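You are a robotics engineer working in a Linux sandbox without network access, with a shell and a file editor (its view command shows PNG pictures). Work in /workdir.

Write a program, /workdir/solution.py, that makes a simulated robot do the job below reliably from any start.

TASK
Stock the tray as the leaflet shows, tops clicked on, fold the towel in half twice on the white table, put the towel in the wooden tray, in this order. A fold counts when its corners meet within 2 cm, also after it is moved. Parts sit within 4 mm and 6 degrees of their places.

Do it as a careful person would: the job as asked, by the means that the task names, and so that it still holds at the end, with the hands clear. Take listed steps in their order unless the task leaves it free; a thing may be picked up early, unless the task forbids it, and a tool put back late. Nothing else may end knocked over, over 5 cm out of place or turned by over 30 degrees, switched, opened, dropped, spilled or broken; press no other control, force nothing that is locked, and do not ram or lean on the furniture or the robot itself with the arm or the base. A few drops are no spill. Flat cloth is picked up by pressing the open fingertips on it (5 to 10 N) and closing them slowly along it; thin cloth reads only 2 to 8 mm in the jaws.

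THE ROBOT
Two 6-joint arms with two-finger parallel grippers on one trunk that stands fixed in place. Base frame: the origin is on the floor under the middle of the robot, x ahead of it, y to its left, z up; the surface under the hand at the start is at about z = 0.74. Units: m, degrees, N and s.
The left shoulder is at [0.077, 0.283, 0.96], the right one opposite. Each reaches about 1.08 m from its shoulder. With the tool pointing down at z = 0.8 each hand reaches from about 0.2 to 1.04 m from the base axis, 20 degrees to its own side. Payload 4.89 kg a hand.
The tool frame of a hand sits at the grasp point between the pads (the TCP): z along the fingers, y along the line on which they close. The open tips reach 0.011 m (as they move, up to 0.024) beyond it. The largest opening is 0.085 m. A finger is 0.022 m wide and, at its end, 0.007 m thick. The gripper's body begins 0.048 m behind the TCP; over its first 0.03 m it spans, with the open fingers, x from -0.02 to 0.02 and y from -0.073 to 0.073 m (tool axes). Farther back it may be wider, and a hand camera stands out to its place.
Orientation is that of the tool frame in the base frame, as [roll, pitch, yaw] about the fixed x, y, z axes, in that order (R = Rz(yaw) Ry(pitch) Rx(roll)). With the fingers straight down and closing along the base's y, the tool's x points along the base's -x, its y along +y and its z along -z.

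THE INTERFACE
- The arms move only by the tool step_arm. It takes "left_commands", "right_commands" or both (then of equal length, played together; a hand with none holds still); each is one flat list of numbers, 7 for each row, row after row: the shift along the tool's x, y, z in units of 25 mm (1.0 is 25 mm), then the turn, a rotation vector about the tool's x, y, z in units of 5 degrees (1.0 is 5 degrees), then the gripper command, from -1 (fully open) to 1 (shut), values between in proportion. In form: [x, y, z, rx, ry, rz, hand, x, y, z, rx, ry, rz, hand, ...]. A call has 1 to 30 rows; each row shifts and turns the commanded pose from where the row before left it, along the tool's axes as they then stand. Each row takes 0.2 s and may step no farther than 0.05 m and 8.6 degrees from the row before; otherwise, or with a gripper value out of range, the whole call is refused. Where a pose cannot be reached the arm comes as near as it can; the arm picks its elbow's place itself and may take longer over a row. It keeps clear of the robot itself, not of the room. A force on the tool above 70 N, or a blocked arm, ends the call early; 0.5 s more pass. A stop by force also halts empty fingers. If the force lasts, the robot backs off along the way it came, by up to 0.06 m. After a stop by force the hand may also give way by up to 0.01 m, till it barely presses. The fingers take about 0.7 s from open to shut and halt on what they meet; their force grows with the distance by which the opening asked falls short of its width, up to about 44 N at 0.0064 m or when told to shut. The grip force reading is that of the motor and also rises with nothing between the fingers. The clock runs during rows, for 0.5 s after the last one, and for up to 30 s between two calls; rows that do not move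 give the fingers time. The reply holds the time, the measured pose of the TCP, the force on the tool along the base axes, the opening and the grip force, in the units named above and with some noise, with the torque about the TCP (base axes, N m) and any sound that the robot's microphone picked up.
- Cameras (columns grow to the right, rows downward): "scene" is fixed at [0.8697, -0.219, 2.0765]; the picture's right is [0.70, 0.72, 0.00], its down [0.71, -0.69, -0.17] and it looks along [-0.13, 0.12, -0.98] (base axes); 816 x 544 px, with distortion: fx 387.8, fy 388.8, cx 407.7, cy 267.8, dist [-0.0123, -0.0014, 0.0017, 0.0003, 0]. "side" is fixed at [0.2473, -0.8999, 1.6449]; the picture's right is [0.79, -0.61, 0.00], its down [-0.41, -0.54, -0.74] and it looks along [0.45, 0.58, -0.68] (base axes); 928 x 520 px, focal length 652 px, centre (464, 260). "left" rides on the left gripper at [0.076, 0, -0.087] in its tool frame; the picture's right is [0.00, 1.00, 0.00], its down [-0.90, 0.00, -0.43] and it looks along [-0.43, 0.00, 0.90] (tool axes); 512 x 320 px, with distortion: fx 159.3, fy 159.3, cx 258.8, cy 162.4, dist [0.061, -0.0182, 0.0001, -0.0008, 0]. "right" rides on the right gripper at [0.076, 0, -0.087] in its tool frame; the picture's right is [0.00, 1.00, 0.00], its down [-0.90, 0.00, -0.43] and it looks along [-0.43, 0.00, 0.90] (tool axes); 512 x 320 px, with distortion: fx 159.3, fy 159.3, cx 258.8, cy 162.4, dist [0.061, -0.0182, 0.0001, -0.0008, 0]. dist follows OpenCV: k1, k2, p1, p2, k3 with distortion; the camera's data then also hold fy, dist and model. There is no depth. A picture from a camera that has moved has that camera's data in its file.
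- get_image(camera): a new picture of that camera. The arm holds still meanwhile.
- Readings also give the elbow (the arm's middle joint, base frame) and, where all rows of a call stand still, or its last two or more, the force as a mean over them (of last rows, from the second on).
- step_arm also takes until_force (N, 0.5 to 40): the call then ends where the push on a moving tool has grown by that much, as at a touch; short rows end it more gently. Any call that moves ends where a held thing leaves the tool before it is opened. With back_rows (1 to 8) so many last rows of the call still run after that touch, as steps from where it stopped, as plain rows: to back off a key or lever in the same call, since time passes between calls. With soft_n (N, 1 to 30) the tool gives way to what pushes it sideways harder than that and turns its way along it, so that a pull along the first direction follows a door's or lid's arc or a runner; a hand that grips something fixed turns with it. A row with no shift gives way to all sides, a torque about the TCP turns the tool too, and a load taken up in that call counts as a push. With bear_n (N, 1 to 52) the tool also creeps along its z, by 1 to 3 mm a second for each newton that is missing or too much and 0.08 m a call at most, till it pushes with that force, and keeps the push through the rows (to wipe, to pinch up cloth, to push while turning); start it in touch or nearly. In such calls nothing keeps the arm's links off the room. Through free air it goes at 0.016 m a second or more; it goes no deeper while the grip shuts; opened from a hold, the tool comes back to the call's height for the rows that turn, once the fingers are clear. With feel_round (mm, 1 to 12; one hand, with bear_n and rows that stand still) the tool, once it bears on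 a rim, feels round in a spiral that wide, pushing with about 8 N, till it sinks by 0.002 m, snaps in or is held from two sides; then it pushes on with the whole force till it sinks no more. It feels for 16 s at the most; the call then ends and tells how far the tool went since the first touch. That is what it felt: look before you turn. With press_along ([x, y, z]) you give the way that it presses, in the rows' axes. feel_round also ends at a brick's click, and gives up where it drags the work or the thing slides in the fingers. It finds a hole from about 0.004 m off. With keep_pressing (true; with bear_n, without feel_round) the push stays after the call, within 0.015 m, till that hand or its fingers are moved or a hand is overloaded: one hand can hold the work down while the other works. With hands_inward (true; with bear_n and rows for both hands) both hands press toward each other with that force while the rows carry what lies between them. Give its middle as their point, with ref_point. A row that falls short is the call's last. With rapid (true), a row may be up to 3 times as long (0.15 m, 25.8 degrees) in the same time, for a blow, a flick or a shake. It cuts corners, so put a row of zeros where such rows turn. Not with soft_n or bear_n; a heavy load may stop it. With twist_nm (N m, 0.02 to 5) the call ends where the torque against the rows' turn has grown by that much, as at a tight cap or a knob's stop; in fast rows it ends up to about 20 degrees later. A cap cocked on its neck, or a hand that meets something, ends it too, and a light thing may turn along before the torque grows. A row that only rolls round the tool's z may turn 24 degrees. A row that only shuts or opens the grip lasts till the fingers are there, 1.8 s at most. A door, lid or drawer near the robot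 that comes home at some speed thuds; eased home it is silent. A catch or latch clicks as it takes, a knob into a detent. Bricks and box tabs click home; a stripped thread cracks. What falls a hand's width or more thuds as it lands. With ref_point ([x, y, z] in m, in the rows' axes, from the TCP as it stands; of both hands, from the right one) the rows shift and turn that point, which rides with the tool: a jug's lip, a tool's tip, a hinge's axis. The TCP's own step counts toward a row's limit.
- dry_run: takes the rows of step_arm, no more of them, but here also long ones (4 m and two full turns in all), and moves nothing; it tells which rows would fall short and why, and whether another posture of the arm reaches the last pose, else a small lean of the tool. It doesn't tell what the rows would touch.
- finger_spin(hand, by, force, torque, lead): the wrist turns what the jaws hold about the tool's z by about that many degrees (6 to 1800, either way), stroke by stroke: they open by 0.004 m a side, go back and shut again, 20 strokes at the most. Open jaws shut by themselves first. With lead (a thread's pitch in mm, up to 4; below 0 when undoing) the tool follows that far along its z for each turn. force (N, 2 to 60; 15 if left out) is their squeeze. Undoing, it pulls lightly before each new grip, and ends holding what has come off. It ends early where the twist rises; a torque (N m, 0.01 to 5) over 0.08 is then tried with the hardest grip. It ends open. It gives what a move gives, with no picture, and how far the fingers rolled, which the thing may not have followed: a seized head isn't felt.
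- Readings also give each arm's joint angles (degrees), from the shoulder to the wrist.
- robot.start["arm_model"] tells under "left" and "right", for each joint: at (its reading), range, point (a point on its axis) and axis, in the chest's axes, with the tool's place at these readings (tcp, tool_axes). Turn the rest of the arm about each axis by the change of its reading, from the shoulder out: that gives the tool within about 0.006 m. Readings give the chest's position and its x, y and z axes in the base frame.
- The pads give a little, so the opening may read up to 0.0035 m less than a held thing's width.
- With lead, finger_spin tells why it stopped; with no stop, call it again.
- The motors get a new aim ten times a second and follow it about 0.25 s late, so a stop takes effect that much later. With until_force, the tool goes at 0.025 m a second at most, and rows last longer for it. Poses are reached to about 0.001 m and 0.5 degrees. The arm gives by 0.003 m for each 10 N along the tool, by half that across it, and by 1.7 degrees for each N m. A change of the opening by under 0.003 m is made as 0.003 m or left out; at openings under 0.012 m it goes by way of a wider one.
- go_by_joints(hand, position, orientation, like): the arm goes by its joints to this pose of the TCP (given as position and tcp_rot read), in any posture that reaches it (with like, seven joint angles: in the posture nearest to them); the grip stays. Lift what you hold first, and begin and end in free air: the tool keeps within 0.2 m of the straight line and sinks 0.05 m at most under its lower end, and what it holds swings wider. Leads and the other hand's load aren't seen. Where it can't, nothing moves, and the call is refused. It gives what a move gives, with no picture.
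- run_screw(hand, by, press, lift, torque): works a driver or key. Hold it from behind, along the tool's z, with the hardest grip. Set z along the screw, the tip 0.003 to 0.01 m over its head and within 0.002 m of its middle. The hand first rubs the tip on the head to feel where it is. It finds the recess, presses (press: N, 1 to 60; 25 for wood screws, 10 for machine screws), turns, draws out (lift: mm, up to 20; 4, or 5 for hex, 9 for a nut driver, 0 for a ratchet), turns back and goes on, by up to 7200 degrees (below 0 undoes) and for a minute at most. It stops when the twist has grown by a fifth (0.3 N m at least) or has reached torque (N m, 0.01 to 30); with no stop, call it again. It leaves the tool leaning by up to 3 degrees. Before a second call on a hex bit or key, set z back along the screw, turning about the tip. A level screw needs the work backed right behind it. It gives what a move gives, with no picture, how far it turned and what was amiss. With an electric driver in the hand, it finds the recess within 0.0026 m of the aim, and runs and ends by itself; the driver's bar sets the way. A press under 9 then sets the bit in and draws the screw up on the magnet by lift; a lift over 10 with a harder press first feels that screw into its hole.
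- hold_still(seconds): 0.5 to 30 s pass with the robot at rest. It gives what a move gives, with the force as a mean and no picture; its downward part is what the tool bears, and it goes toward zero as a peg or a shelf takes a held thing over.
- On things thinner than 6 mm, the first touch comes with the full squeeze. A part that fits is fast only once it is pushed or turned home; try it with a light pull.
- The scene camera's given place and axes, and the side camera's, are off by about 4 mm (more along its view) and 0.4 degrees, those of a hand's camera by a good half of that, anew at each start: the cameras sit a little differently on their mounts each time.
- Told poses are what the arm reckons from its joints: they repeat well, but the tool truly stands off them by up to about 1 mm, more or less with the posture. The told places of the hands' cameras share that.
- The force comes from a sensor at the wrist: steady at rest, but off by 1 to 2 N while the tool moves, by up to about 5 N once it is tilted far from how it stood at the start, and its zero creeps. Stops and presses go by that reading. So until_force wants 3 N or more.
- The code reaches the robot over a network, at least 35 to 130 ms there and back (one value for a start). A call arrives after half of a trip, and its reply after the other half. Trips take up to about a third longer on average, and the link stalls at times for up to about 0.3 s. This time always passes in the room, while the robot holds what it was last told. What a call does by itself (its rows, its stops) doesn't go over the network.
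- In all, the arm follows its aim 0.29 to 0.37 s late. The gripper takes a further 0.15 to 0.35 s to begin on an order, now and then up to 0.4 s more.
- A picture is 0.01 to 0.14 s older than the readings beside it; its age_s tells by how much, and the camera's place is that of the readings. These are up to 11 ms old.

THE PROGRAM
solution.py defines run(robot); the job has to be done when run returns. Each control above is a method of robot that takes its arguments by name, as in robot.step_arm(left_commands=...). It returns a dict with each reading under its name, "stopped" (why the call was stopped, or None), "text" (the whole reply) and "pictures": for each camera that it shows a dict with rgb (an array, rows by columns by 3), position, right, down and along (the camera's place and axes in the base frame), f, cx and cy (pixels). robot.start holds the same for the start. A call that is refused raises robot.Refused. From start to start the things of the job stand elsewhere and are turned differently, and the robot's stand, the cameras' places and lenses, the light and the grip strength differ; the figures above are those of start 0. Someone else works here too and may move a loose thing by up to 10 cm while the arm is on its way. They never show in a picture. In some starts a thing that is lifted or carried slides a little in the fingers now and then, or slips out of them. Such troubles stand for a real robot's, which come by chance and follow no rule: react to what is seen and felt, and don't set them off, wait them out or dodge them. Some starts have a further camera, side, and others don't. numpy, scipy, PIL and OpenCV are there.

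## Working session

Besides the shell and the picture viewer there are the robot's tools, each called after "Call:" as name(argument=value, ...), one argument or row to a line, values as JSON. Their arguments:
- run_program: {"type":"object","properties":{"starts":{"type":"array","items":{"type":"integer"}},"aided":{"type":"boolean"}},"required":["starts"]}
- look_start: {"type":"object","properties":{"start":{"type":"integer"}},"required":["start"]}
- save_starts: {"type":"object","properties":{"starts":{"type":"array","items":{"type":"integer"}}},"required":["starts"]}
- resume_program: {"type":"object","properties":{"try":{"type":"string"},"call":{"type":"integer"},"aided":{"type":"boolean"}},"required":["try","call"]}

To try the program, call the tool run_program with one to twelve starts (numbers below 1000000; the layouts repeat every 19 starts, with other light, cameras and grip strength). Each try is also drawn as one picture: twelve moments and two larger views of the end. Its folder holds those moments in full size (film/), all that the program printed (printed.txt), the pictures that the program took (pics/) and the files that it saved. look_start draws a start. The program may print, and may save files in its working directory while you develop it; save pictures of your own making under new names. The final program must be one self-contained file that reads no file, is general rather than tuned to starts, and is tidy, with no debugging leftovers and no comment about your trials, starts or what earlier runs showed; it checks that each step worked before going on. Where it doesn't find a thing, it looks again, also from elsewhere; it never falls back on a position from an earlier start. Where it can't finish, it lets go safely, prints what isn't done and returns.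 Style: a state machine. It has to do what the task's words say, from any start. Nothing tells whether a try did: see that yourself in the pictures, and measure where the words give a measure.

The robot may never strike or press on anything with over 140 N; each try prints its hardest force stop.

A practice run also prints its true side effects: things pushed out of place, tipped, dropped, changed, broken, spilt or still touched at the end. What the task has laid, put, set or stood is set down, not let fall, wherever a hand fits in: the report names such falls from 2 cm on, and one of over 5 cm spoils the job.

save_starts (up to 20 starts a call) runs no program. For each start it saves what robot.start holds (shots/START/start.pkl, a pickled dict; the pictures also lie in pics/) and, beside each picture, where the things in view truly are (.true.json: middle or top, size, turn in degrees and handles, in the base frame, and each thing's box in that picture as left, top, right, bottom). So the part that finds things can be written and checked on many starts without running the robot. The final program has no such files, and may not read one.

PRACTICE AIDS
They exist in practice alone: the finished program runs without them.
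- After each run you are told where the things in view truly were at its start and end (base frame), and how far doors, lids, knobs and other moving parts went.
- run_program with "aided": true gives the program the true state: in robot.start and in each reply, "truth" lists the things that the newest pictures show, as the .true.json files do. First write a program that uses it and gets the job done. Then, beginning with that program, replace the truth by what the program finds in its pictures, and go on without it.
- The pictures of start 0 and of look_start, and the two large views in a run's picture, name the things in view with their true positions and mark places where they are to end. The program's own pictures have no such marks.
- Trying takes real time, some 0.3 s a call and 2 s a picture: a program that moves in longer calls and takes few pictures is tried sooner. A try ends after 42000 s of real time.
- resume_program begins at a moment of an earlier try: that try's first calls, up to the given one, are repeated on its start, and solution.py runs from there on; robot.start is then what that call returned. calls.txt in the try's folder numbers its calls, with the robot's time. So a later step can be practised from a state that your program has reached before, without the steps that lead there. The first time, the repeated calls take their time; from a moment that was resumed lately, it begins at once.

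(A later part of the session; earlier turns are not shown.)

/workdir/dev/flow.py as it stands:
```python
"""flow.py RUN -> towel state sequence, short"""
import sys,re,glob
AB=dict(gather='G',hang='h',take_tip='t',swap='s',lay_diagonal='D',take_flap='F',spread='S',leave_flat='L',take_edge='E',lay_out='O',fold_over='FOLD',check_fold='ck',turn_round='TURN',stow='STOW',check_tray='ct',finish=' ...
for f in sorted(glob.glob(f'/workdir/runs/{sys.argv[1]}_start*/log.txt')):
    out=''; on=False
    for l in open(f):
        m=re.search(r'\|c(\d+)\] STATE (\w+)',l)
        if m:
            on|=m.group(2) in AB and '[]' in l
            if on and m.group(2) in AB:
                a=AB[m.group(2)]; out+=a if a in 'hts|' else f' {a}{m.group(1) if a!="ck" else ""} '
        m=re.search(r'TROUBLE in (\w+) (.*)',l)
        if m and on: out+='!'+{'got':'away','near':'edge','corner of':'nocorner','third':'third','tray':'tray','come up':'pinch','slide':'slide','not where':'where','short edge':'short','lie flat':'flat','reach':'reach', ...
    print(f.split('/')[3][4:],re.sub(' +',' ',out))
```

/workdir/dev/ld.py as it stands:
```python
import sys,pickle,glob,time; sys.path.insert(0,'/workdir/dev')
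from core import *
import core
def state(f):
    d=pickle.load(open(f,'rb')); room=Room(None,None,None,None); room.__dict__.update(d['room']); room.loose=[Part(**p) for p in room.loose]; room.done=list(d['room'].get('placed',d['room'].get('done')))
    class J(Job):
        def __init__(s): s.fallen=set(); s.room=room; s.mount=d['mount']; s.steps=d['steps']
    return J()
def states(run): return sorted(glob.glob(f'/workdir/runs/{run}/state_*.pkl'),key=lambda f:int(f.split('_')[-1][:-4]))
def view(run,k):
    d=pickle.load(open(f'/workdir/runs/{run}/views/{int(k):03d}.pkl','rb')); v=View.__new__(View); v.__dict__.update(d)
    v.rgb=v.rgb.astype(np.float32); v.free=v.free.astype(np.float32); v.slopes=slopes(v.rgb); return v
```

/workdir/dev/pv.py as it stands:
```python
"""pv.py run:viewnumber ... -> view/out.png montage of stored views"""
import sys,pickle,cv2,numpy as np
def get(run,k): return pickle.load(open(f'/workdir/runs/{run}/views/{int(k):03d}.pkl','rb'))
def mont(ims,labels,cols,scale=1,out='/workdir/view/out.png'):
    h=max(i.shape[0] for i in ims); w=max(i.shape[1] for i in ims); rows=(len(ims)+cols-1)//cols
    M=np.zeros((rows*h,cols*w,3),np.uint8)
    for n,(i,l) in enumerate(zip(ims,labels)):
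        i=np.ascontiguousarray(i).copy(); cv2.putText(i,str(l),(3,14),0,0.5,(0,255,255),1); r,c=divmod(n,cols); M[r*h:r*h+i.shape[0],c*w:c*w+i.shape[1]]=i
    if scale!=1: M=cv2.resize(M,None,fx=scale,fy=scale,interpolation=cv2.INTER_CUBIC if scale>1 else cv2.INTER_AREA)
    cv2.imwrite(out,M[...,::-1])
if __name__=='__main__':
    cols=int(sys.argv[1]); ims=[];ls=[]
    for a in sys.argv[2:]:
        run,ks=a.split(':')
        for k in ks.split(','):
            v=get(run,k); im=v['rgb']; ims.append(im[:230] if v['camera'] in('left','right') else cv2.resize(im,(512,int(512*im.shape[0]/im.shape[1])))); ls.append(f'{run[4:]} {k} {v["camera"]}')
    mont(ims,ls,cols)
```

Call:
run_program(
  starts=[19,20,22,25,26,27,29,31,32,35,36,37],
  aided=true,
)

```text
start 19: the program ran to its end; ended at 1476 s after 698 calls; force stops 0; side effects: class towel is still touched; picture: runs/023_start19/film.png
truly, at the start (base frame, m): oil cruet middle [0.553, 0.446, 0.791], turned 141.0 degrees; vinegar cruet middle [0.773, 0.436, 0.791], turned -87.0 degrees; salt shaker middle [0.511, 0.214, 0.77], turned -170.0 degrees; pepper shaker middle [0.479, 0.445, 0.77], turned 21.0 degrees; pourer middle [0.645, 0.357, 0.75], turned 96.0 degrees; pourer middle [0.764, 0.329, 0.75], turned 135.0 degrees; shaker top middle [0.839, 0.214, 0.748], turned 27.0 degrees; shaker top middle [0.73, 0.23, 0.748], turned 170.0 degrees; towel middle [0.537, 0.044, 0.761], its own corners [[0.499, -0.074, 0.744], [0.581, -0.073, 0.741], [0.578, 0.137, 0.741], [0.432, 0.096, 0.742]], 25% lying open; white table top [0.734, -0.07, 0.74], turned -90.0 degrees; wooden tray top [0.535, -0.365, 0.746], turned -90.0 degrees; pourer holder middle [0.484, 0.345, 0.75], turned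 -90.0 degrees; wooden tray middle [0.569, -0.365, 0.753], turned -90.0 degrees; leaflet middle [0.891, -0.38, 0.873], turned -83.0 degrees
truly, at the end (base frame, m): oil cruet middle [0.67, -0.265, 0.797], turned 156.0 degrees; vinegar cruet middle [0.671, -0.332, 0.797], turned -71.0 degrees; salt shaker middle [0.672, -0.398, 0.776], turned -171.0 degrees; pepper shaker middle [0.671, -0.464, 0.776], turned 37.0 degrees; pourer middle [0.671, -0.332, 0.862], turned -175.0 degrees; pourer middle [0.67, -0.265, 0.862], turned -172.0 degrees; shaker top middle [0.672, -0.398, 0.807], turned 42.0 degrees; shaker top middle [0.671, -0.464, 0.807], turned -173.0 degrees; towel middle [0.676, 0.083, 0.75], its own corners [[0.731, -0.177, 0.754], [0.552, -0.021, 0.743], [0.66, 0.336, 0.811], [0.548, 0.172, 0.741]], 46% lying open; white table top [0.734, -0.07, 0.74], turned -90.0 degrees; wooden tray top [0.535, -0.365, 0.746], turned -90.0 degrees; pourer holder middle [0.484, 0.345, 0.75], turned -90.0 degrees; wooden tray middle [0.569, -0.365, 0.753], turned -90.0 degrees; leaflet middle [0.891, -0.38, 0.873], turned -83.0 degrees
the towel does not come to lie flat
the towel does not come to lie flat
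ptions))
                             ~~~~~~~~~~~~~~~~~~~^^^^^^^^^^^^^^^^^^^^^^^
  File "solution.py", line 2050, in g
    if _time.time() - _T0 > _LIMIT[0]: raise TimeoutError('dev time limit')
                                       ^^^^^^^^^^^^^^^^^^^^^^^^^^^^^^^^^^^^
TimeoutError: dev time limit

start 20: the program ran to its end; ended at 1662 s after 804 calls; force stops 0; side effects: none; picture: runs/023_start20/film.png
truly, at the start (base frame, m): oil cruet middle [0.703, 0.537, 0.791], turned 29.0 degrees; vinegar cruet middle [0.661, 0.291, 0.791], turned 114.0 degrees; salt shaker middle [0.627, 0.528, 0.77], turned 64.0 degrees; pepper shaker middle [0.926, 0.526, 0.77], turned -91.0 degrees; pourer middle [0.669, 0.357, 0.75], turned -114.0 degrees; pourer middle [0.566, 0.343, 0.75], turned 164.0 degrees; shaker top middle [0.793, 0.456, 0.748], turned 33.0 degrees; shaker top middle [0.874, 0.35, 0.748], turned -27.0 degrees; towel middle [0.723, 0.095, 0.76], its own corners [[0.738, -0.029, 0.741], [0.795, 0.055, 0.741], [0.803, 0.218, 0.741], [0.573, 0.114, 0.742]], 29% lying open; white table top [0.884, 0.03, 0.74], turned -90.0 degrees; wooden tray top [0.685, -0.265, 0.746], turned -90.0 degrees; pourer holder middle [0.634, 0.445, 0.75], turned -90.0 degrees; wooden tray middle [0.719, -0.265, 0.753], turned -90.0 degrees
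truly, at the end (base frame, m): oil cruet middle [0.82, -0.165, 0.797], turned -172.0 degrees; vinegar cruet middle [0.82, -0.231, 0.797], turned 132.0 degrees; salt shaker middle [0.819, -0.297, 0.776], turned 74.0 degrees; pepper shaker middle [0.818, -0.363, 0.776], turned -77.0 degrees; pourer middle [0.82, -0.231, 0.862], turned 82.0 degrees; pourer middle [0.82, -0.165, 0.862], turned -171.0 degrees; shaker top middle [0.818, -0.363, 0.807], turned 47.0 degrees; shaker top middle [0.819, -0.297, 0.807], turned -12.0 degrees; towel middle [0.721, 0.112, 0.772], its own corners [[0.686, 0.171, 0.741], [0.832, 0.061, 0.741], [0.698, 0.114, 0.741], [0.691, 0.043, 0.772]], 16% lying open; white table top [0.884, 0.03, 0.74], turned -90.0 degrees; wooden tray top [0.683, -0.263, 0.746], turned -91.0 degrees
a hand did not get where it should (stopped in row 9 (left hand): the held thing left the tool; the commanded pose is now the measured one)
a hand did not get where it should (stopped in row 10 (right hand): the held thing left the tool; the commanded pose is now the measured one)
the towel's near edge does not lie as it should
the towel does not come to lie flat
the end of the hanging towel is out of reach
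the end of the hanging towel is out of reach
the end of the hanging towel is out of reach
the end of the hanging towel is out of reach
the end of the hanging towel is out of reach
Not done: a fold of the towel, a fold of the towel, the towel in the tray

start 22: the program ran to its end; ended at 1387 s after 664 calls; force stops 0; side effects: class towel is still touched; picture: runs/023_start22/film.png
truly, at the start (base frame, m): oil cruet middle [0.581, 0.152, 0.791], turned 176.0 degrees; vinegar cruet middle [0.51, 0.206, 0.791], turned -77.0 degrees; salt shaker middle [0.926, 0.135, 0.77], turned -90.0 degrees; pepper shaker middle [0.507, 0.385, 0.77], turned 2.0 degrees; pourer middle [0.601, 0.436, 0.75], turned 146.0 degrees; pourer middle [0.438, 0.206, 0.75], turned -179.0 degrees; shaker top middle [0.816, 0.172, 0.748], turned 141.0 degrees; shaker top middle [0.816, 0.328, 0.748], turned 159.0 degrees; towel middle [0.581, -0.039, 0.763], its own corners [[0.563, -0.152, 0.741], [0.649, -0.088, 0.741], [0.644, 0.097, 0.769], [0.516, -0.048, 0.743]], 23% lying open; white table top [0.784, -0.12, 0.74], turned -90.0 degrees; wooden tray top [0.585, -0.415, 0.746], turned -90.0 degrees; leaflet middle [0.91, -0.223, 0.873], turned -90.0 degrees; wooden tray middle [0.619, -0.415, 0.753], turned -90.0 degrees; pourer holder middle [0.534, 0.295, 0.75], turned -90.0 degrees
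truly, at the end (base frame, m): oil cruet middle [0.721, -0.316, 0.797], turned -170.0 degrees; vinegar cruet middle [0.721, -0.382, 0.797], turned -63.0 degrees; salt shaker middle [0.722, -0.449, 0.776], turned -76.0 degrees; pepper shaker middle [0.722, -0.515, 0.776], turned 18.0 degrees; pourer middle [0.721, -0.382, 0.862], turned 172.0 degrees; pourer middle [0.721, -0.316, 0.862], turned -171.0 degrees; shaker top middle [0.722, -0.449, 0.807], turned 157.0 degrees; shaker top middle [0.722, -0.515, 0.807], turned 174.0 degrees; towel middle [0.463, -0.042, 0.689], its own corners [[0.553, 0.108, 0.867], [0.555, -0.161, 0.854], [0.452, -0.18, 0.493], [0.434, 0.096, 0.484]], 32% lying open; white table top [0.784, -0.12, 0.74], turned -90.0 degrees; wooden tray top [0.585, -0.415, 0.746], turned -90.0 degrees; pourer holder middle [0.534, 0.295, 0.75], turned -90.0 degrees; wooden tray middle [0.619, -0.415, 0.753], turned -90.0 degrees; leaflet middle [0.91, -0.223, 0.873], turned -90.0 degrees
the top is not where it was
the towel does not slide to the table's edge
the towel does not slide to the table's edge
ptions))
                             ~~~~~~~~~~~~~~~~~~~^^^^^^^^^^^^^^^^^^^^^^^
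  File "solution.py", line 2050, in g
    if _time.time() - _T0 > _LIMIT[0]: raise TimeoutError('dev time limit')
                                       ^^^^^^^^^^^^^^^^^^^^^^^^^^^^^^^^^^^^
TimeoutError: dev time limit

start 25: the program ran to its end; ended at 942 s after 460 calls; force stops 0; side effects: none; picture: runs/023_start25/film.png
truly, at the start (base frame, m): oil cruet middle [0.574, 0.272, 0.791], turned -102.0 degrees; vinegar cruet middle [0.763, 0.309, 0.791], turned 92.0 degrees; salt shaker middle [0.575, 0.487, 0.77], turned -1.0 degrees; pepper shaker middle [0.941, 0.27, 0.77], turned 33.0 degrees; pourer middle [0.668, 0.205, 0.75], turned -151.0 degrees; pourer middle [0.791, 0.414, 0.75], turned -155.0 degrees; shaker top middle [0.668, 0.468, 0.748], turned -33.0 degrees; shaker top middle [1.018, 0.38, 0.748], turned -110.0 degrees; towel middle [0.771, 0.072, 0.762], its own corners [[0.727, -0.026, 0.741], [0.808, 0.023, 0.741], [0.819, 0.198, 0.778], [0.642, 0.089, 0.763]], 22% lying open; white table top [0.884, -0.02, 0.74], turned -90.0 degrees; wooden tray top [0.685, -0.315, 0.746], turned -90.0 degrees; pourer holder middle [0.634, 0.395, 0.75], turned -90.0 degrees; wooden tray middle [0.719, -0.315, 0.753], turned -90.0 degrees; leaflet middle [1.007, -0.29, 0.873], turned -84.0 degrees
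truly, at the end (base frame, m): oil cruet middle [0.821, -0.215, 0.797], turned -87.0 degrees; vinegar cruet middle [0.822, -0.282, 0.797], turned 106.0 degrees; salt shaker middle [0.822, -0.348, 0.776], turned 17.0 degrees; pepper shaker middle [0.822, -0.414, 0.776], turned 49.0 degrees; pourer middle [0.821, -0.215, 0.862], turned -168.0 degrees; pourer middle [0.822, -0.282, 0.862], turned -171.0 degrees; shaker top middle [0.822, -0.414, 0.807], turned -15.0 degrees; shaker top middle [0.822, -0.348, 0.807], turned -92.0 degrees; towel middle [0.676, -0.312, 0.75], its own corners [[0.607, -0.205, 0.747], [0.612, -0.206, 0.755], [0.611, -0.21, 0.75], [0.606, -0.211, 0.748]], 26% lying open; white table top [0.884, -0.02, 0.74], turned -90.0 degrees; wooden tray top [0.686, -0.315, 0.746], turned -90.0 degrees
a hand did not get where it should (stopped in row 17 (right hand): the held thing left the tool; the commanded pose is now the measured one)

start 26: the program ran to its end; ended at 1429 s after 678 calls; force stops 0; side effects: none; picture: runs/023_start26/film.png
truly, at the start (base frame, m): oil cruet middle [0.682, 0.476, 0.791], turned -171.0 degrees; vinegar cruet middle [1.092, 0.124, 0.791], turned -23.0 degrees; salt shaker middle [0.679, 0.099, 0.77], turned -128.0 degrees; pepper shaker middle [0.924, 0.233, 0.77], turned -47.0 degrees; pourer middle [0.633, 0.27, 0.75], turned -118.0 degrees; pourer middle [0.767, 0.473, 0.75], turned -166.0 degrees; shaker top middle [0.748, 0.265, 0.748], turned 127.0 degrees; shaker top middle [0.915, 0.335, 0.748], turned 39.0 degrees; towel middle [0.791, 0.012, 0.762], its own corners [[0.776, -0.121, 0.741], [0.851, -0.051, 0.741], [0.875, 0.16, 0.741], [0.653, 0.069, 0.794]], 31%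 lying open; white table top [0.934, -0.07, 0.74], turned -90.0 degrees; wooden tray top [0.735, -0.365, 0.746], turned -90.0 degrees; pourer holder middle [0.684, 0.345, 0.75], turned -90.0 degrees; wooden tray middle [0.769, -0.365, 0.753], turned -90.0 degrees
truly, at the end (base frame, m): oil cruet middle [0.872, -0.266, 0.797], turned -155.0 degrees; vinegar cruet middle [0.871, -0.332, 0.797], turned -8.0 degrees; salt shaker middle [0.872, -0.398, 0.776], turned -113.0 degrees; pepper shaker middle [0.872, -0.465, 0.776], turned -32.0 degrees; pourer middle [0.872, -0.266, 0.862], turned -172.0 degrees; pourer middle [0.871, -0.332, 0.862], turned 170.0 degrees; shaker top middle [0.872, -0.398, 0.807], turned 141.0 degrees; shaker top middle [0.872, -0.465, 0.807], turned 57.0 degrees; towel middle [0.72, -0.356, 0.752], its own corners [[0.653, -0.26, 0.758], [0.661, -0.251, 0.758], [0.637, -0.261, 0.754], [0.654, -0.26, 0.765]], 25% lying open; white table top [0.934, -0.07, 0.74], turned -90.0 degrees; wooden tray top [0.735, -0.365, 0.746], turned -90.0 degrees
the towel's near edge does not lie as it should

start 27: the program ran to its end; ended at 862 s after 438 calls; force stops 0; side effects: none; picture: runs/023_start27/film.png
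truly, at the start (base frame, m): oil cruet middle [0.45, 0.249, 0.791], turned 31.0 degrees; vinegar cruet middle [0.613, 0.311, 0.791], turned -50.0 degrees; salt shaker middle [0.883, 0.237, 0.77], turned -88.0 degrees; pepper shaker middle [0.693, 0.323, 0.77], turned 93.0 degrees; pourer middle [0.456, 0.448, 0.75], turned 47.0 degrees; pourer middle [0.512, 0.279, 0.75], turned -173.0 degrees; shaker top middle [0.484, 0.517, 0.748], turned 43.0 degrees; shaker top middle [0.771, 0.418, 0.748], turned -160.0 degrees; towel middle [0.607, 0.068, 0.764], its own corners [[0.553, -0.048, 0.745], [0.65, -0.005, 0.741], [0.713, 0.192, 0.741], [0.573, 0.106, 0.773]], 25% lying open; white table top [0.734, -0.02, 0.74], turned -90.0 degrees; wooden tray top [0.535, -0.315, 0.746], turned -90.0 degrees; wooden tray middle [0.569, -0.315, 0.753], turned -90.0 degrees; leaflet middle [0.911, -0.157, 0.873], turned -85.0 degrees; pourer holder middle [0.484, 0.395, 0.75], turned -90.0 degrees
truly, at the end (base frame, m): oil cruet middle [0.671, -0.215, 0.797], turned 46.0 degrees; vinegar cruet middle [0.672, -0.283, 0.797], turned -33.0 degrees; salt shaker middle [0.672, -0.349, 0.776], turned -73.0 degrees; pepper shaker middle [0.672, -0.413, 0.776], turned 145.0 degrees; pourer middle [0.672, -0.283, 0.862], turned -170.0 degrees; pourer middle [0.671, -0.215, 0.862], turned -172.0 degrees; shaker top middle [0.672, -0.413, 0.807], turned 64.0 degrees; shaker top middle [0.672, -0.349, 0.807], turned -142.0 degrees; towel middle [0.598, 0.07, 0.768], its own corners [[0.465, 0.056, 0.741], [0.548, 0.071, 0.765], [0.677, 0.112, 0.741], [0.596, -0.005, 0.755]], 19% lying open; white table top [0.734, -0.02, 0.74], turned -90.0 degrees; wooden tray top [0.536, -0.315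, 0.746], turned -90.0 degrees; pourer holder middle [0.484, 0.395, 0.75], turned -90.0 degrees
a hand did not get where it should (stopped in row 16 (left hand): the held thing left the tool; the commanded pose is now the measured one)
the towel's near edge does not lie as it should
the end of the hanging towel is out of reach
the end of the hanging towel is out of reach
the end of the hanging towel is out of reach
the end of the hanging towel is out of reach
the end of the hanging towel is out of reach
the end of the hanging towel is out of reach
Not done: a fold of the towel, a fold of the towel, the towel in the tray

start 29: the program ran to its end; ended at 1078 s after 524 calls; force stops 0; side effects: none; picture: runs/023_start29/film.png
truly, at the start (base frame, m): oil cruet middle [0.626, 0.198, 0.791], turned 176.0 degrees; vinegar cruet middle [0.517, 0.104, 0.791], turned 28.0 degrees; salt shaker middle [0.861, 0.315, 0.77], turned -46.0 degrees; pepper shaker middle [0.732, 0.32, 0.77], turned -33.0 degrees; pourer middle [0.658, 0.321, 0.75], turned -26.0 degrees; pourer middle [0.741, 0.415, 0.75], turned 47.0 degrees; shaker top middle [0.555, 0.463, 0.748], turned 138.0 degrees; shaker top middle [0.819, 0.433, 0.748], turned 63.0 degrees; towel middle [0.712, 0.02, 0.761], its own corners [[0.675, -0.102, 0.741], [0.77, -0.051, 0.741], [0.819, 0.143, 0.761], [0.648, 0.066, 0.774]], 27% lying open; white table top [0.834, -0.07, 0.74], turned -90.0 degrees; wooden tray top [0.635, -0.365, 0.746], turned -90.0 degrees; pourer holder middle [0.584, 0.345, 0.75], turned -90.0 degrees; wooden tray middle [0.669, -0.365, 0.753], turned -90.0 degrees
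truly, at the end (base frame, m): oil cruet middle [0.772, -0.266, 0.797], turned -170.0 degrees; vinegar cruet middle [0.771, -0.332, 0.797], turned 43.0 degrees; salt shaker middle [0.772, -0.398, 0.776], turned -30.0 degrees; pepper shaker middle [0.772, -0.465, 0.776], turned -17.0 degrees; pourer middle [0.772, -0.266, 0.862], turned 116.0 degrees; pourer middle [0.771, -0.332, 0.862], turned 152.0 degrees; shaker top middle [0.772, -0.465, 0.807], turned 154.0 degrees; shaker top middle [0.772, -0.398, 0.807], turned 78.0 degrees; towel middle [0.627, -0.361, 0.75], its own corners [[0.551, -0.259, 0.748], [0.554, -0.265, 0.755], [0.558, -0.258, 0.756], [0.553, -0.256, 0.747]], 27% lying open; white table top [0.834, -0.07, 0.74], turned -90.0 degrees; wooden tray top [0.635, -0.365, 0.746], turned -90.0 degrees
no corner of the towel could be taken

start 31: the program ran to its end; ended at 1420 s after 685 calls; force stops 0; side effects: class towel is still touched; picture: runs/023_start31/film.png
truly, at the start (base frame, m): oil cruet middle [0.489, 0.054, 0.791], turned -68.0 degrees; vinegar cruet middle [0.69, 0.225, 0.791], turned 166.0 degrees; salt shaker middle [0.631, 0.333, 0.77], turned 21.0 degrees; pepper shaker middle [0.495, 0.217, 0.77], turned -127.0 degrees; pourer middle [0.467, 0.309, 0.75], turned -150.0 degrees; pourer middle [0.781, 0.265, 0.75], turned 140.0 degrees; shaker top middle [0.846, 0.372, 0.748], turned -134.0 degrees; shaker top middle [0.493, 0.387, 0.748], turned 7.0 degrees; towel middle [0.635, -0.045, 0.762], its own corners [[0.573, -0.157, 0.741], [0.661, -0.163, 0.744], [0.748, 0.086, 0.761], [0.543, 0.052, 0.742]], 28% lying open; white table top [0.784, -0.12, 0.74], turned -90.0 degrees; wooden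 tray top [0.585, -0.415, 0.746], turned -90.0 degrees; wooden tray middle [0.619, -0.415, 0.753], turned -90.0 degrees; leaflet middle [0.925, -0.245, 0.873], turned -87.0 degrees; pourer holder middle [0.534, 0.295, 0.75], turned -90.0 degrees
truly, at the end (base frame, m): oil cruet middle [0.722, -0.316, 0.797], turned -49.0 degrees; vinegar cruet middle [0.722, -0.382, 0.797], turned -175.0 degrees; salt shaker middle [0.722, -0.448, 0.776], turned 49.0 degrees; pepper shaker middle [0.722, -0.514, 0.776], turned -116.0 degrees; pourer middle [0.722, -0.382, 0.862], turned -170.0 degrees; pourer middle [0.722, -0.316, 0.862], turned -172.0 degrees; shaker top middle [0.722, -0.448, 0.807], turned -104.0 degrees; shaker top middle [0.722, -0.514, 0.807], turned 38.0 degrees; towel middle [0.549, 0.032, 1.116], its own corners [[0.518, -0.245, 1.161], [0.566, 0.005, 1.113], [0.513, 0.305, 1.11], [0.549, 0.09, 0.93]], 18% lying open; white table top [0.784, -0.12, 0.74], turned -90.0 degrees; wooden tray top [0.585, -0.415, 0.746], turned -90.0 degrees; pourer holder middle [0.534, 0.295, 0.75], turned -90.0 degrees
the salt is not in the jaws
the towel does not slide to the table's edge
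the towel does not slide to the table's edge
the towel does not slide to the table's edge
ptions))
                             ~~~~~~~~~~~~~~~~~~~^^^^^^^^^^^^^^^^^^^^^^^
  File "solution.py", line 2050, in g
    if _time.time() - _T0 > _LIMIT[0]: raise TimeoutError('dev time limit')
                                       ^^^^^^^^^^^^^^^^^^^^^^^^^^^^^^^^^^^^
TimeoutError: dev time limit

start 32: the program ran to its end; ended at 1453 s after 718 calls; force stops 0; side effects: class towel is still touched; picture: runs/023_start32/film.png
truly, at the start (base frame, m): oil cruet middle [0.64, 0.241, 0.791], turned -150.0 degrees; vinegar cruet middle [0.511, 0.408, 0.791], turned -176.0 degrees; salt shaker middle [0.524, 0.155, 0.77], turned -132.0 degrees; pepper shaker middle [0.557, 0.476, 0.77], turned -7.0 degrees; pourer middle [0.741, 0.31, 0.75], turned -28.0 degrees; pourer middle [0.495, 0.269, 0.75], turned 141.0 degrees; shaker top middle [0.822, 0.216, 0.748], turned 176.0 degrees; shaker top middle [0.886, 0.333, 0.748], turned -61.0 degrees; towel middle [0.724, 0.015, 0.761], its own corners [[0.698, -0.106, 0.741], [0.778, -0.045, 0.741], [0.828, 0.138, 0.741], [0.634, 0.072, 0.759]], 27% lying open; white table top [0.834, -0.07, 0.74], turned -90.0 degrees; wooden tray top [0.635, -0.365, 0.746], turned -90.0 degrees; pourer holder middle [0.584, 0.345, 0.75], turned -90.0 degrees; wooden tray middle [0.669, -0.365, 0.753], turned -90.0 degrees
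truly, at the end (base frame, m): oil cruet middle [0.771, -0.266, 0.797], turned -135.0 degrees; vinegar cruet middle [0.77, -0.331, 0.797], turned -161.0 degrees; salt shaker middle [0.771, -0.398, 0.776], turned -117.0 degrees; pepper shaker middle [0.771, -0.464, 0.776], turned 9.0 degrees; pourer middle [0.77, -0.331, 0.862], turned 169.0 degrees; pourer middle [0.771, -0.266, 0.862], turned -169.0 degrees; shaker top middle [0.771, -0.398, 0.807], turned -166.0 degrees; shaker top middle [0.771, -0.464, 0.807], turned -40.0 degrees; towel middle [0.742, 0.043, 1.476], its own corners [[0.651, 0.025, 1.507], [0.74, -0.021, 1.325], [0.778, -0.029, 1.326], [0.663, 0.02, 1.507]], 10% lying open; white table top [0.834, -0.07, 0.74], turned -90.0 degrees; wooden tray top [0.635, -0.365, 0.746], turned -90.0 degrees
the top is not where it was
a hand did not get where it should (stopped in row 14 (right hand): the held thing left the tool; the commanded pose is now the measured one)
the towel does not come to lie flat
the towel is not where it should be
the towel's near edge does not lie as it should
the towel got away on its way (stopped in row 15 (left hand): the held thing left the tool; the commanded pose is now the measured one)
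ptions))
                             ~~~~~~~~~~~~~~~~~~~^^^^^^^^^^^^^^^^^^^^^^^
  File "solution.py", line 2050, in g
    if _time.time() - _T0 > _LIMIT[0]: raise TimeoutError('dev time limit')
                                       ^^^^^^^^^^^^^^^^^^^^^^^^^^^^^^^^^^^^
TimeoutError: dev time limit

start 35: the program ran to its end; ended at 1441 s after 670 calls; force stops 0; side effects: class towel is still touched; picture: runs/023_start35/film.png
truly, at the start (base frame, m): oil cruet middle [0.748, 0.56, 0.791], turned 86.0 degrees; vinegar cruet middle [0.526, 0.355, 0.791], turned 101.0 degrees; salt shaker middle [0.526, 0.568, 0.77], turned 89.0 degrees; pepper shaker middle [0.605, 0.327, 0.77], turned -76.0 degrees; pourer middle [0.877, 0.504, 0.75], turned 82.0 degrees; pourer middle [0.773, 0.496, 0.75], turned 46.0 degrees; shaker top middle [0.75, 0.41, 0.748], turned 46.0 degrees; shaker top middle [0.946, 0.284, 0.748], turned 146.0 degrees; towel middle [0.642, 0.19, 0.765], its own corners [[0.61, 0.079, 0.741], [0.689, 0.14, 0.741], [0.734, 0.279, 0.741], [0.508, 0.254, 0.742]], 27% lying open; white table top [0.784, 0.03, 0.74], turned -90.0 degrees; wooden tray top [0.585, -0.265, 0.746], turned -90.0 degrees; pourer holder middle [0.534, 0.445, 0.75], turned -90.0 degrees; wooden tray middle [0.619, -0.265, 0.753], turned -90.0 degrees
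truly, at the end (base frame, m): oil cruet middle [0.722, -0.167, 0.797], turned 101.0 degrees; vinegar cruet middle [0.722, -0.233, 0.797], turned 115.0 degrees; salt shaker middle [0.722, -0.298, 0.776], turned 102.0 degrees; pepper shaker middle [0.722, -0.364, 0.776], turned -61.0 degrees; pourer middle [0.722, -0.167, 0.862], turned -168.0 degrees; pourer middle [0.722, -0.233, 0.862], turned 172.0 degrees; shaker top middle [0.722, -0.364, 0.807], turned 63.0 degrees; shaker top middle [0.722, -0.298, 0.807], turned 165.0 degrees; towel middle [0.451, 0.141, 0.685], its own corners [[0.404, 0.33, 0.521], [0.444, 0.056, 0.448], [0.47, -0.049, 0.847], [0.521, 0.181, 0.864]], 22% lying open; white table top [0.784, 0.03, 0.74], turned -90.0 degrees; wooden tray top [0.585, -0.265, 0.746], turned -90.0 degrees; pourer holder middle [0.534, 0.445, 0.75], turned -90.0 degrees; wooden tray middle [0.619, -0.265, 0.753], turned -90.0 degrees
the towel's near edge does not lie as it should
the towel got away on its way (stopped in row 10 (left hand): the held thing left the tool; the commanded pose is now the measured one)
the corners of the fold do not meet
the corners of the fold do not meet
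ptions))
                             ~~~~~~~~~~~~~~~~~~~^^^^^^^^^^^^^^^^^^^^^^^
  File "solution.py", line 2050, in g
    if _time.time() - _T0 > _LIMIT[0]: raise TimeoutError('dev time limit')
                                       ^^^^^^^^^^^^^^^^^^^^^^^^^^^^^^^^^^^^
TimeoutError: dev time limit

start 36: the program ran to its end; ended at 1256 s after 545 calls; force stops 0; side effects: none; picture: runs/023_start36/film.png
truly, at the start (base frame, m): oil cruet middle [0.445, 0.514, 0.791], turned 60.0 degrees; vinegar cruet middle [0.825, 0.256, 0.791], turned -82.0 degrees; salt shaker middle [0.443, 0.268, 0.77], turned 106.0 degrees; pepper shaker middle [0.589, 0.487, 0.77], turned 96.0 degrees; pourer middle [0.575, 0.362, 0.75], turned 119.0 degrees; pourer middle [0.433, 0.357, 0.75], turned 52.0 degrees; shaker top middle [0.819, 0.374, 0.748], turned 71.0 degrees; shaker top middle [0.749, 0.221, 0.748], turned -5.0 degrees; towel middle [0.613, 0.035, 0.763], its own corners [[0.578, -0.082, 0.741], [0.653, -0.017, 0.741], [0.698, 0.154, 0.767], [0.58, 0.059, 0.777]], 22% lying open; white table top [0.734, -0.02, 0.74], turned -90.0 degrees; wooden tray top [0.535, -0.315, 0.746], turned -90.0 degrees; wooden tray middle [0.569, -0.315, 0.753], turned -90.0 degrees; pourer holder middle [0.484, 0.395, 0.75], turned -90.0 degrees; leaflet middle [0.922, -0.211, 0.873], turned -99.0 degrees
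truly, at the end (base frame, m): oil cruet middle [0.671, -0.216, 0.797], turned 76.0 degrees; vinegar cruet middle [0.671, -0.282, 0.797], turned -65.0 degrees; salt shaker middle [0.497, 0.065, 0.761], turned 162.0 degrees; pepper shaker middle [0.589, 0.487, 0.77], turned 96.0 degrees; pourer middle [0.671, -0.216, 0.862], turned 171.0 degrees; pourer middle [0.671, -0.282, 0.862], turned 172.0 degrees; shaker top middle [0.819, 0.374, 0.748], turned 71.0 degrees; shaker top middle [0.749, 0.221, 0.748], turned -5.0 degrees; towel middle [0.518, 0.247, 0.767], its own corners [[0.5, 0.152, 0.741], [0.556, 0.233, 0.741], [0.529, 0.229, 0.741], [0.505, 0.223, 0.741]], 15% lying open; white table top [0.734, -0.02, 0.74], turned -90.0 degrees; wooden tray top [0.535, -0.315, 0.746], turned -90.0 degrees; pourer holder middle [0.484, 0.395, 0.75], turned -90.0 degrees
the salt is not where it was
no salt is to be seen
the salt is not in the jaws
make_room does not help
make_room does not help
make_room does not help
make_room does not help
Not done: the salt for well 3, the pepper for well 4, the top for well 3, the top for well 4, a fold of the towel, a fold of the towel, the towel in the tray

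start 37: the program ran to its end; ended at 950 s after 472 calls; force stops 0; side effects: none; picture: runs/023_start37/film.png
truly, at the start (base frame, m): oil cruet middle [0.617, 0.049, 0.791], turned 135.0 degrees; vinegar cruet middle [0.907, 0.076, 0.791], turned -123.0 degrees; salt shaker middle [0.648, 0.143, 0.77], turned -16.0 degrees; pepper shaker middle [0.971, 0.366, 0.77], turned -43.0 degrees; pourer middle [0.588, 0.314, 0.75], turned 127.0 degrees; pourer middle [0.938, 0.266, 0.75], turned 130.0 degrees; shaker top middle [0.746, 0.347, 0.748], turned -46.0 degrees; shaker top middle [0.867, 0.183, 0.748], turned 162.0 degrees; towel middle [0.763, 0.02, 0.761], its own corners [[0.723, -0.106, 0.741], [0.802, -0.047, 0.741], [0.87, 0.131, 0.741], [0.704, 0.04, 0.777]], 27% lying open; white table top [0.884, -0.12, 0.74], turned -90.0 degrees; wooden tray top [0.685, -0.415, 0.746], turned -90.0 degrees; pourer holder middle [0.648, 0.298, 0.75], turned -92.0 degrees
truly, at the end (base frame, m): oil cruet middle [0.822, -0.316, 0.797], turned 150.0 degrees; vinegar cruet middle [0.822, -0.382, 0.797], turned -108.0 degrees; salt shaker middle [0.822, -0.448, 0.776], turned -1.0 degrees; pepper shaker middle [0.822, -0.514, 0.776], turned -29.0 degrees; pourer middle [0.822, -0.382, 0.862], turned 98.0 degrees; pourer middle [0.822, -0.316, 0.862], turned -171.0 degrees; shaker top middle [0.822, -0.514, 0.807], turned -33.0 degrees; shaker top middle [0.822, -0.448, 0.807], turned 174.0 degrees; towel middle [0.676, -0.409, 0.75], its own corners [[0.606, -0.306, 0.751], [0.606, -0.303, 0.749], [0.604, -0.303, 0.747], [0.618, -0.306, 0.755]], 27% lying open; white table top [0.884, -0.12, 0.74], turned -90.0 degrees; wooden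 tray top [0.685, -0.415, 0.746], turned -90.0 degrees
```

```bash
cd /workdir; ls runs | grep 023; python dev/flow.py 023 2>&1 | cut -c1-900
```

```text
023_start19
023_start20
023_start22
023_start25
023_start26
023_start27
023_start29
023_start31
023_start32
023_start35
023_start36
023_start37
start19  G252 htsht D289 F295 S305 L313 E317 O335 L343 E347 O372 L380 E384 O409 L417 E421 O439 L447 E451 !flat !flat | G455 htsht D492 F498 S508 L516 E520 O545 L553 E557 O575 L583 E587 O605 L613 E617 O635 L643 E647 !flat !flat | G651 htsht D688 F694 
start20  G394 htsht D432 F438 S448 L456 E460 O477 FOLD484 ck TURN496 E501 O518 FOLD525 !edge !edge | G539 htsht D577 F583 S593 L601 E605 O629 L637 E641 O665 L673 E677 O694 L702 E706 O723 L731 E735 !flat !flat | G739 ht!reach !reach |ht!reach !reach |ht!reach !reach |ht!reach !reach |ht!reach !reach 
start22  G263 htshtsht D316 F322 S332 L340 E344 !slide !slide | G376 htsht D413 F419 S434 L442 E446 O477 L485 E489 E515 !slide !slide | G547 htshtshtsht D614 F620 S630 L638 E642 O659 
start25  G253 htshtshtsht D321 F327 S342 L350 E354 O371 FOLD378 ck TURN390 E395 O412 FOLD419 ck E431 STOW448 ct454 FIN458 
start26  G287 htsht D325 F331 S341 L349 E353 O377 FOLD384 ck TURN396 E401 !edge !edge | G405 htsht D443 F449 S459 L467 E471 O495 L503 E507 O531 L539 E543 O560 L568 E572 O589 FOLD596 ck TURN608 E613 O630 FOLD637 ck E649 STOW666 ct672 FIN676 
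start27  G294 htsht D331 F337 S347 L355 E359 !edge !edge | G363 ht!reach !reach |ht!reach !reach |ht!reach !reach |ht!reach !reach |ht!reach !reach |ht!reach !reach 
start29  G238 htshtshtshtshtsht!nocorner !nocorner | G331 htshtsht D383 F389 S399 L407 E411 O435 FOLD442 ck TURN454 E459 O476 FOLD483 ck E495 STOW512 ct518 FIN522 
start31  G286 htshtshtsht D353 F359 S369 L377 E381 !slide !slide | G413 httshtsht D480 F486 S496 L504 E508 !slide !slide | G540 httsht D586 F592 S602 L610 E614 !slide !slide | G646 htsht D683 
start32  G290 htshtsht D343 F349 S359 L367 E371 O395 L403 E407 O424 L432 E436 O453 L461 E465 O482 L490 E494 !flat !flat | G498 htsht D535 F541 !where !where |htshtsht D588 F594 S604 L612 E616 O640 FOLD647 ck TURN659 E664 !edge !edge | G668 hts!away |htsht
start35  G293 htsht D331 F337 S347 L355 E359 !edge !edge | G363 ht D386 !away !away |ht D401 F407 S417 L425 E429 O455 FOLD462 ck !meet | G475 htsht D513 F519 S529 L537 E541 O560 L568 E572 O591 FOLD598 ck !meet | G611 htsht D649 F655 S665 
start36 
start37  G261 htshtshtsht D330 F336 S346 L354 E358 O382 FOLD389 ck TURN401 E406 O423 FOLD430 ck E442 STOW459 ct465 FIN469 
```

```bash
cd /workdir && STEP=.0016 python dev/at.py 6 top 023_start19:317,520 023_start20:460,605 023_start22:344,446,642 023_start25:354 023_start26:353,471 023_start27:359 023_start29:411 023_start31:381,508,614 023_start32:371,616 023_start35:359,429,541 023_start37:358
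```

```text
(no output)
```

View /workdir/view/out.png

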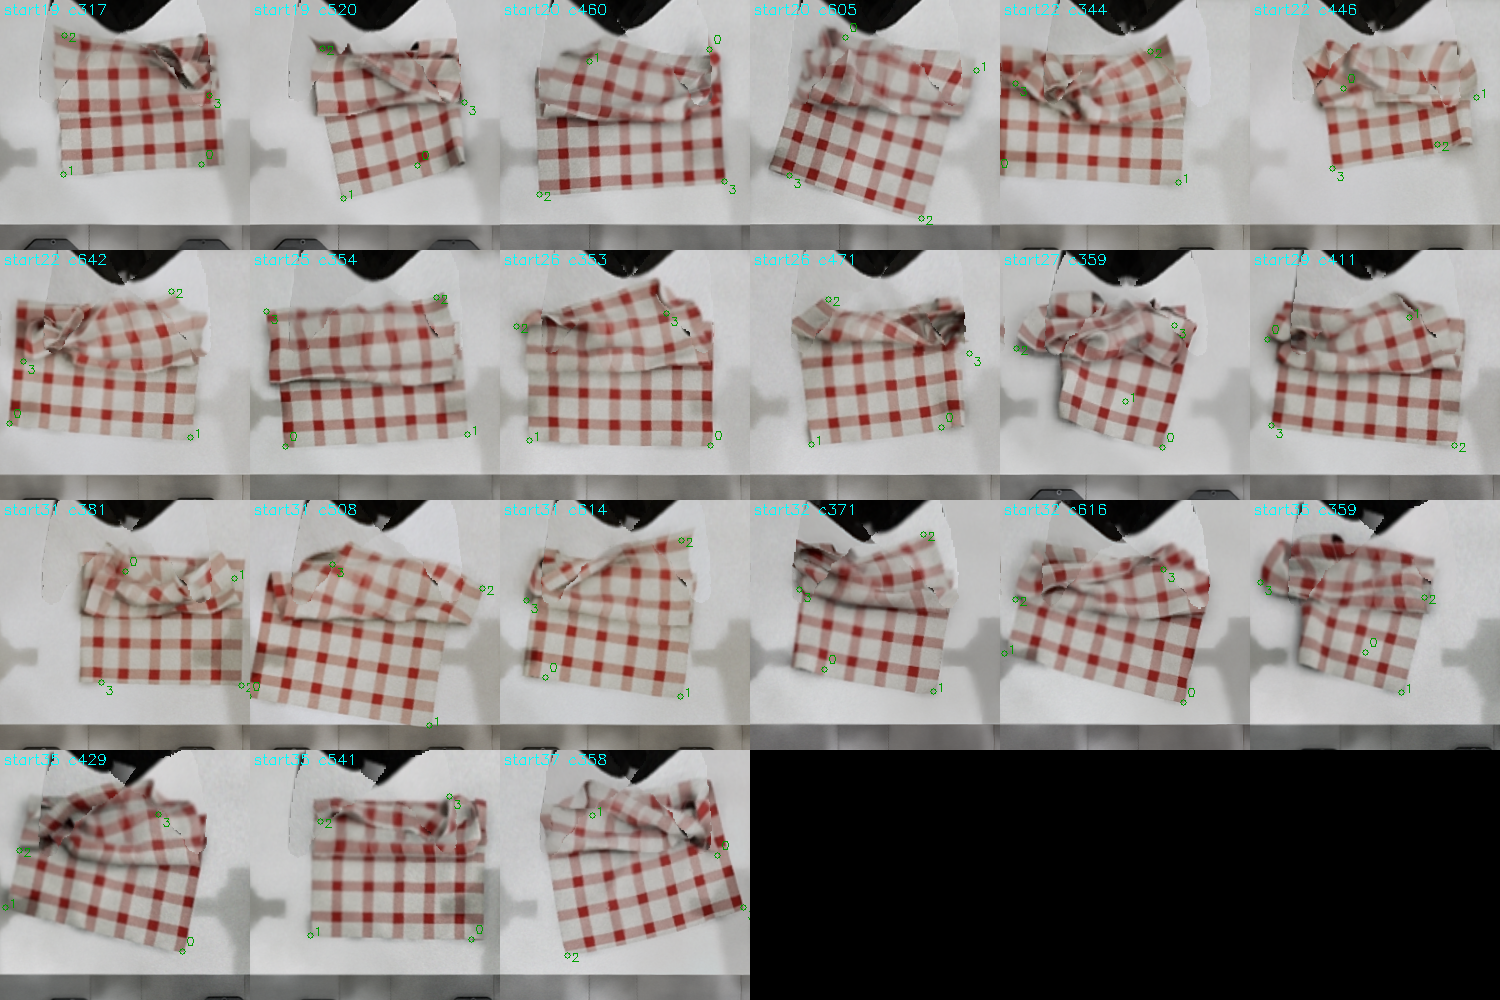

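```bash
cd /workdir && STEP=.0016 python dev/at.py 6 top 023_start19:347,384,421,451,557,587 023_start20:641,677,706,735 023_start26:507,543,572 023_start32:407,436,465,494 023_start22:489 023_start35:572,471,607 023_start26:401 023_start32:664 023_start20:527; for r in runs/023_*; do grep -E "STATE spread" -B2 -A12 $r/log.txt | grep -E "TRUE|stretch" | awk -v r=${r:9} '{s=""; for(i=2;i<=NF;i++) if ($i !~ /^\[\[/) s=s" "$i; printf "%s", (NR%3==1? "\n" r s : NR%3==2? s : "")}'; done
```

```text
start19 TRUE L:c2[-1, -10, 1] R:c3[22, 0, -24] stretch 223
start19 TRUE L:c2[0, -11, 0] R:c3[20, 1, -10] stretch 214
start20 TRUE L:c1[0, -17, -1] R:c0[22, 0, -31] stretch 209
start20 TRUE L:c0[-5, -10, 0] R:c1[-9, 0, -30] stretch 253
start22 TRUE L:c3[11, 3, -59] R:c2[1, 12, -1] stretch 187
start22 TRUE L:c0[1, -17, 0] R:c1[36, 14, -13] stretch 200
start22 TRUE L:c3[21, 0, -27] R:c2[-2, 11, 0] stretch 223
start25 TRUE L:c3[18, 0, -32] R:c2[6, 22, -2] stretch 244
start26 TRUE L:c2[28, 0, -3] R:c3[2, 18, -1] stretch 228
start26 TRUE L:c2[1, -13, 0] R:c3[25, 7, 7] stretch 218
start27 TRUE L:c2[31, 0, -27] R:c3[1, 16, -1] stretch 208
start29 TRUE L:c0[22, 1, -28] R:c1[0, 21, -1] stretch 221
start31 TRUE L:c0[-2, -14, 0] R:c1[0, 0, -65] stretch 173
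start31 TRUE L:c3[0, -19, -1] R:c2[29, 5, 9] stretch 216
start31 TRUE L:c3[26, 2, -13] R:c2[1, 12, 0] stretch 228
start32 TRUE L:c3[-14, 0, -46] R:c2[3, 11, 1] stretch 218
start32 TRUE L:c2[31, -1, -12] R:c3[0, 19, 0] stretch 220
start35 TRUE L:c3[28, 4, -24] R:c2[2, 13, 0] stretch 217
start35 TRUE L:c2[29, 0, -30] R:c3[0, 19, -1] stretch 210
start35 TRUE L:c2[0, -13, -1] R:c3[21, 0, -23] stretch 225
start35 TRUE L:c3[-5, -15, -1] R:c2[16, 0, -24] stretch 230
start37 TRUE L:c1[-6, -17, -1] R:c0[20, 1, -35] stretch 202
```

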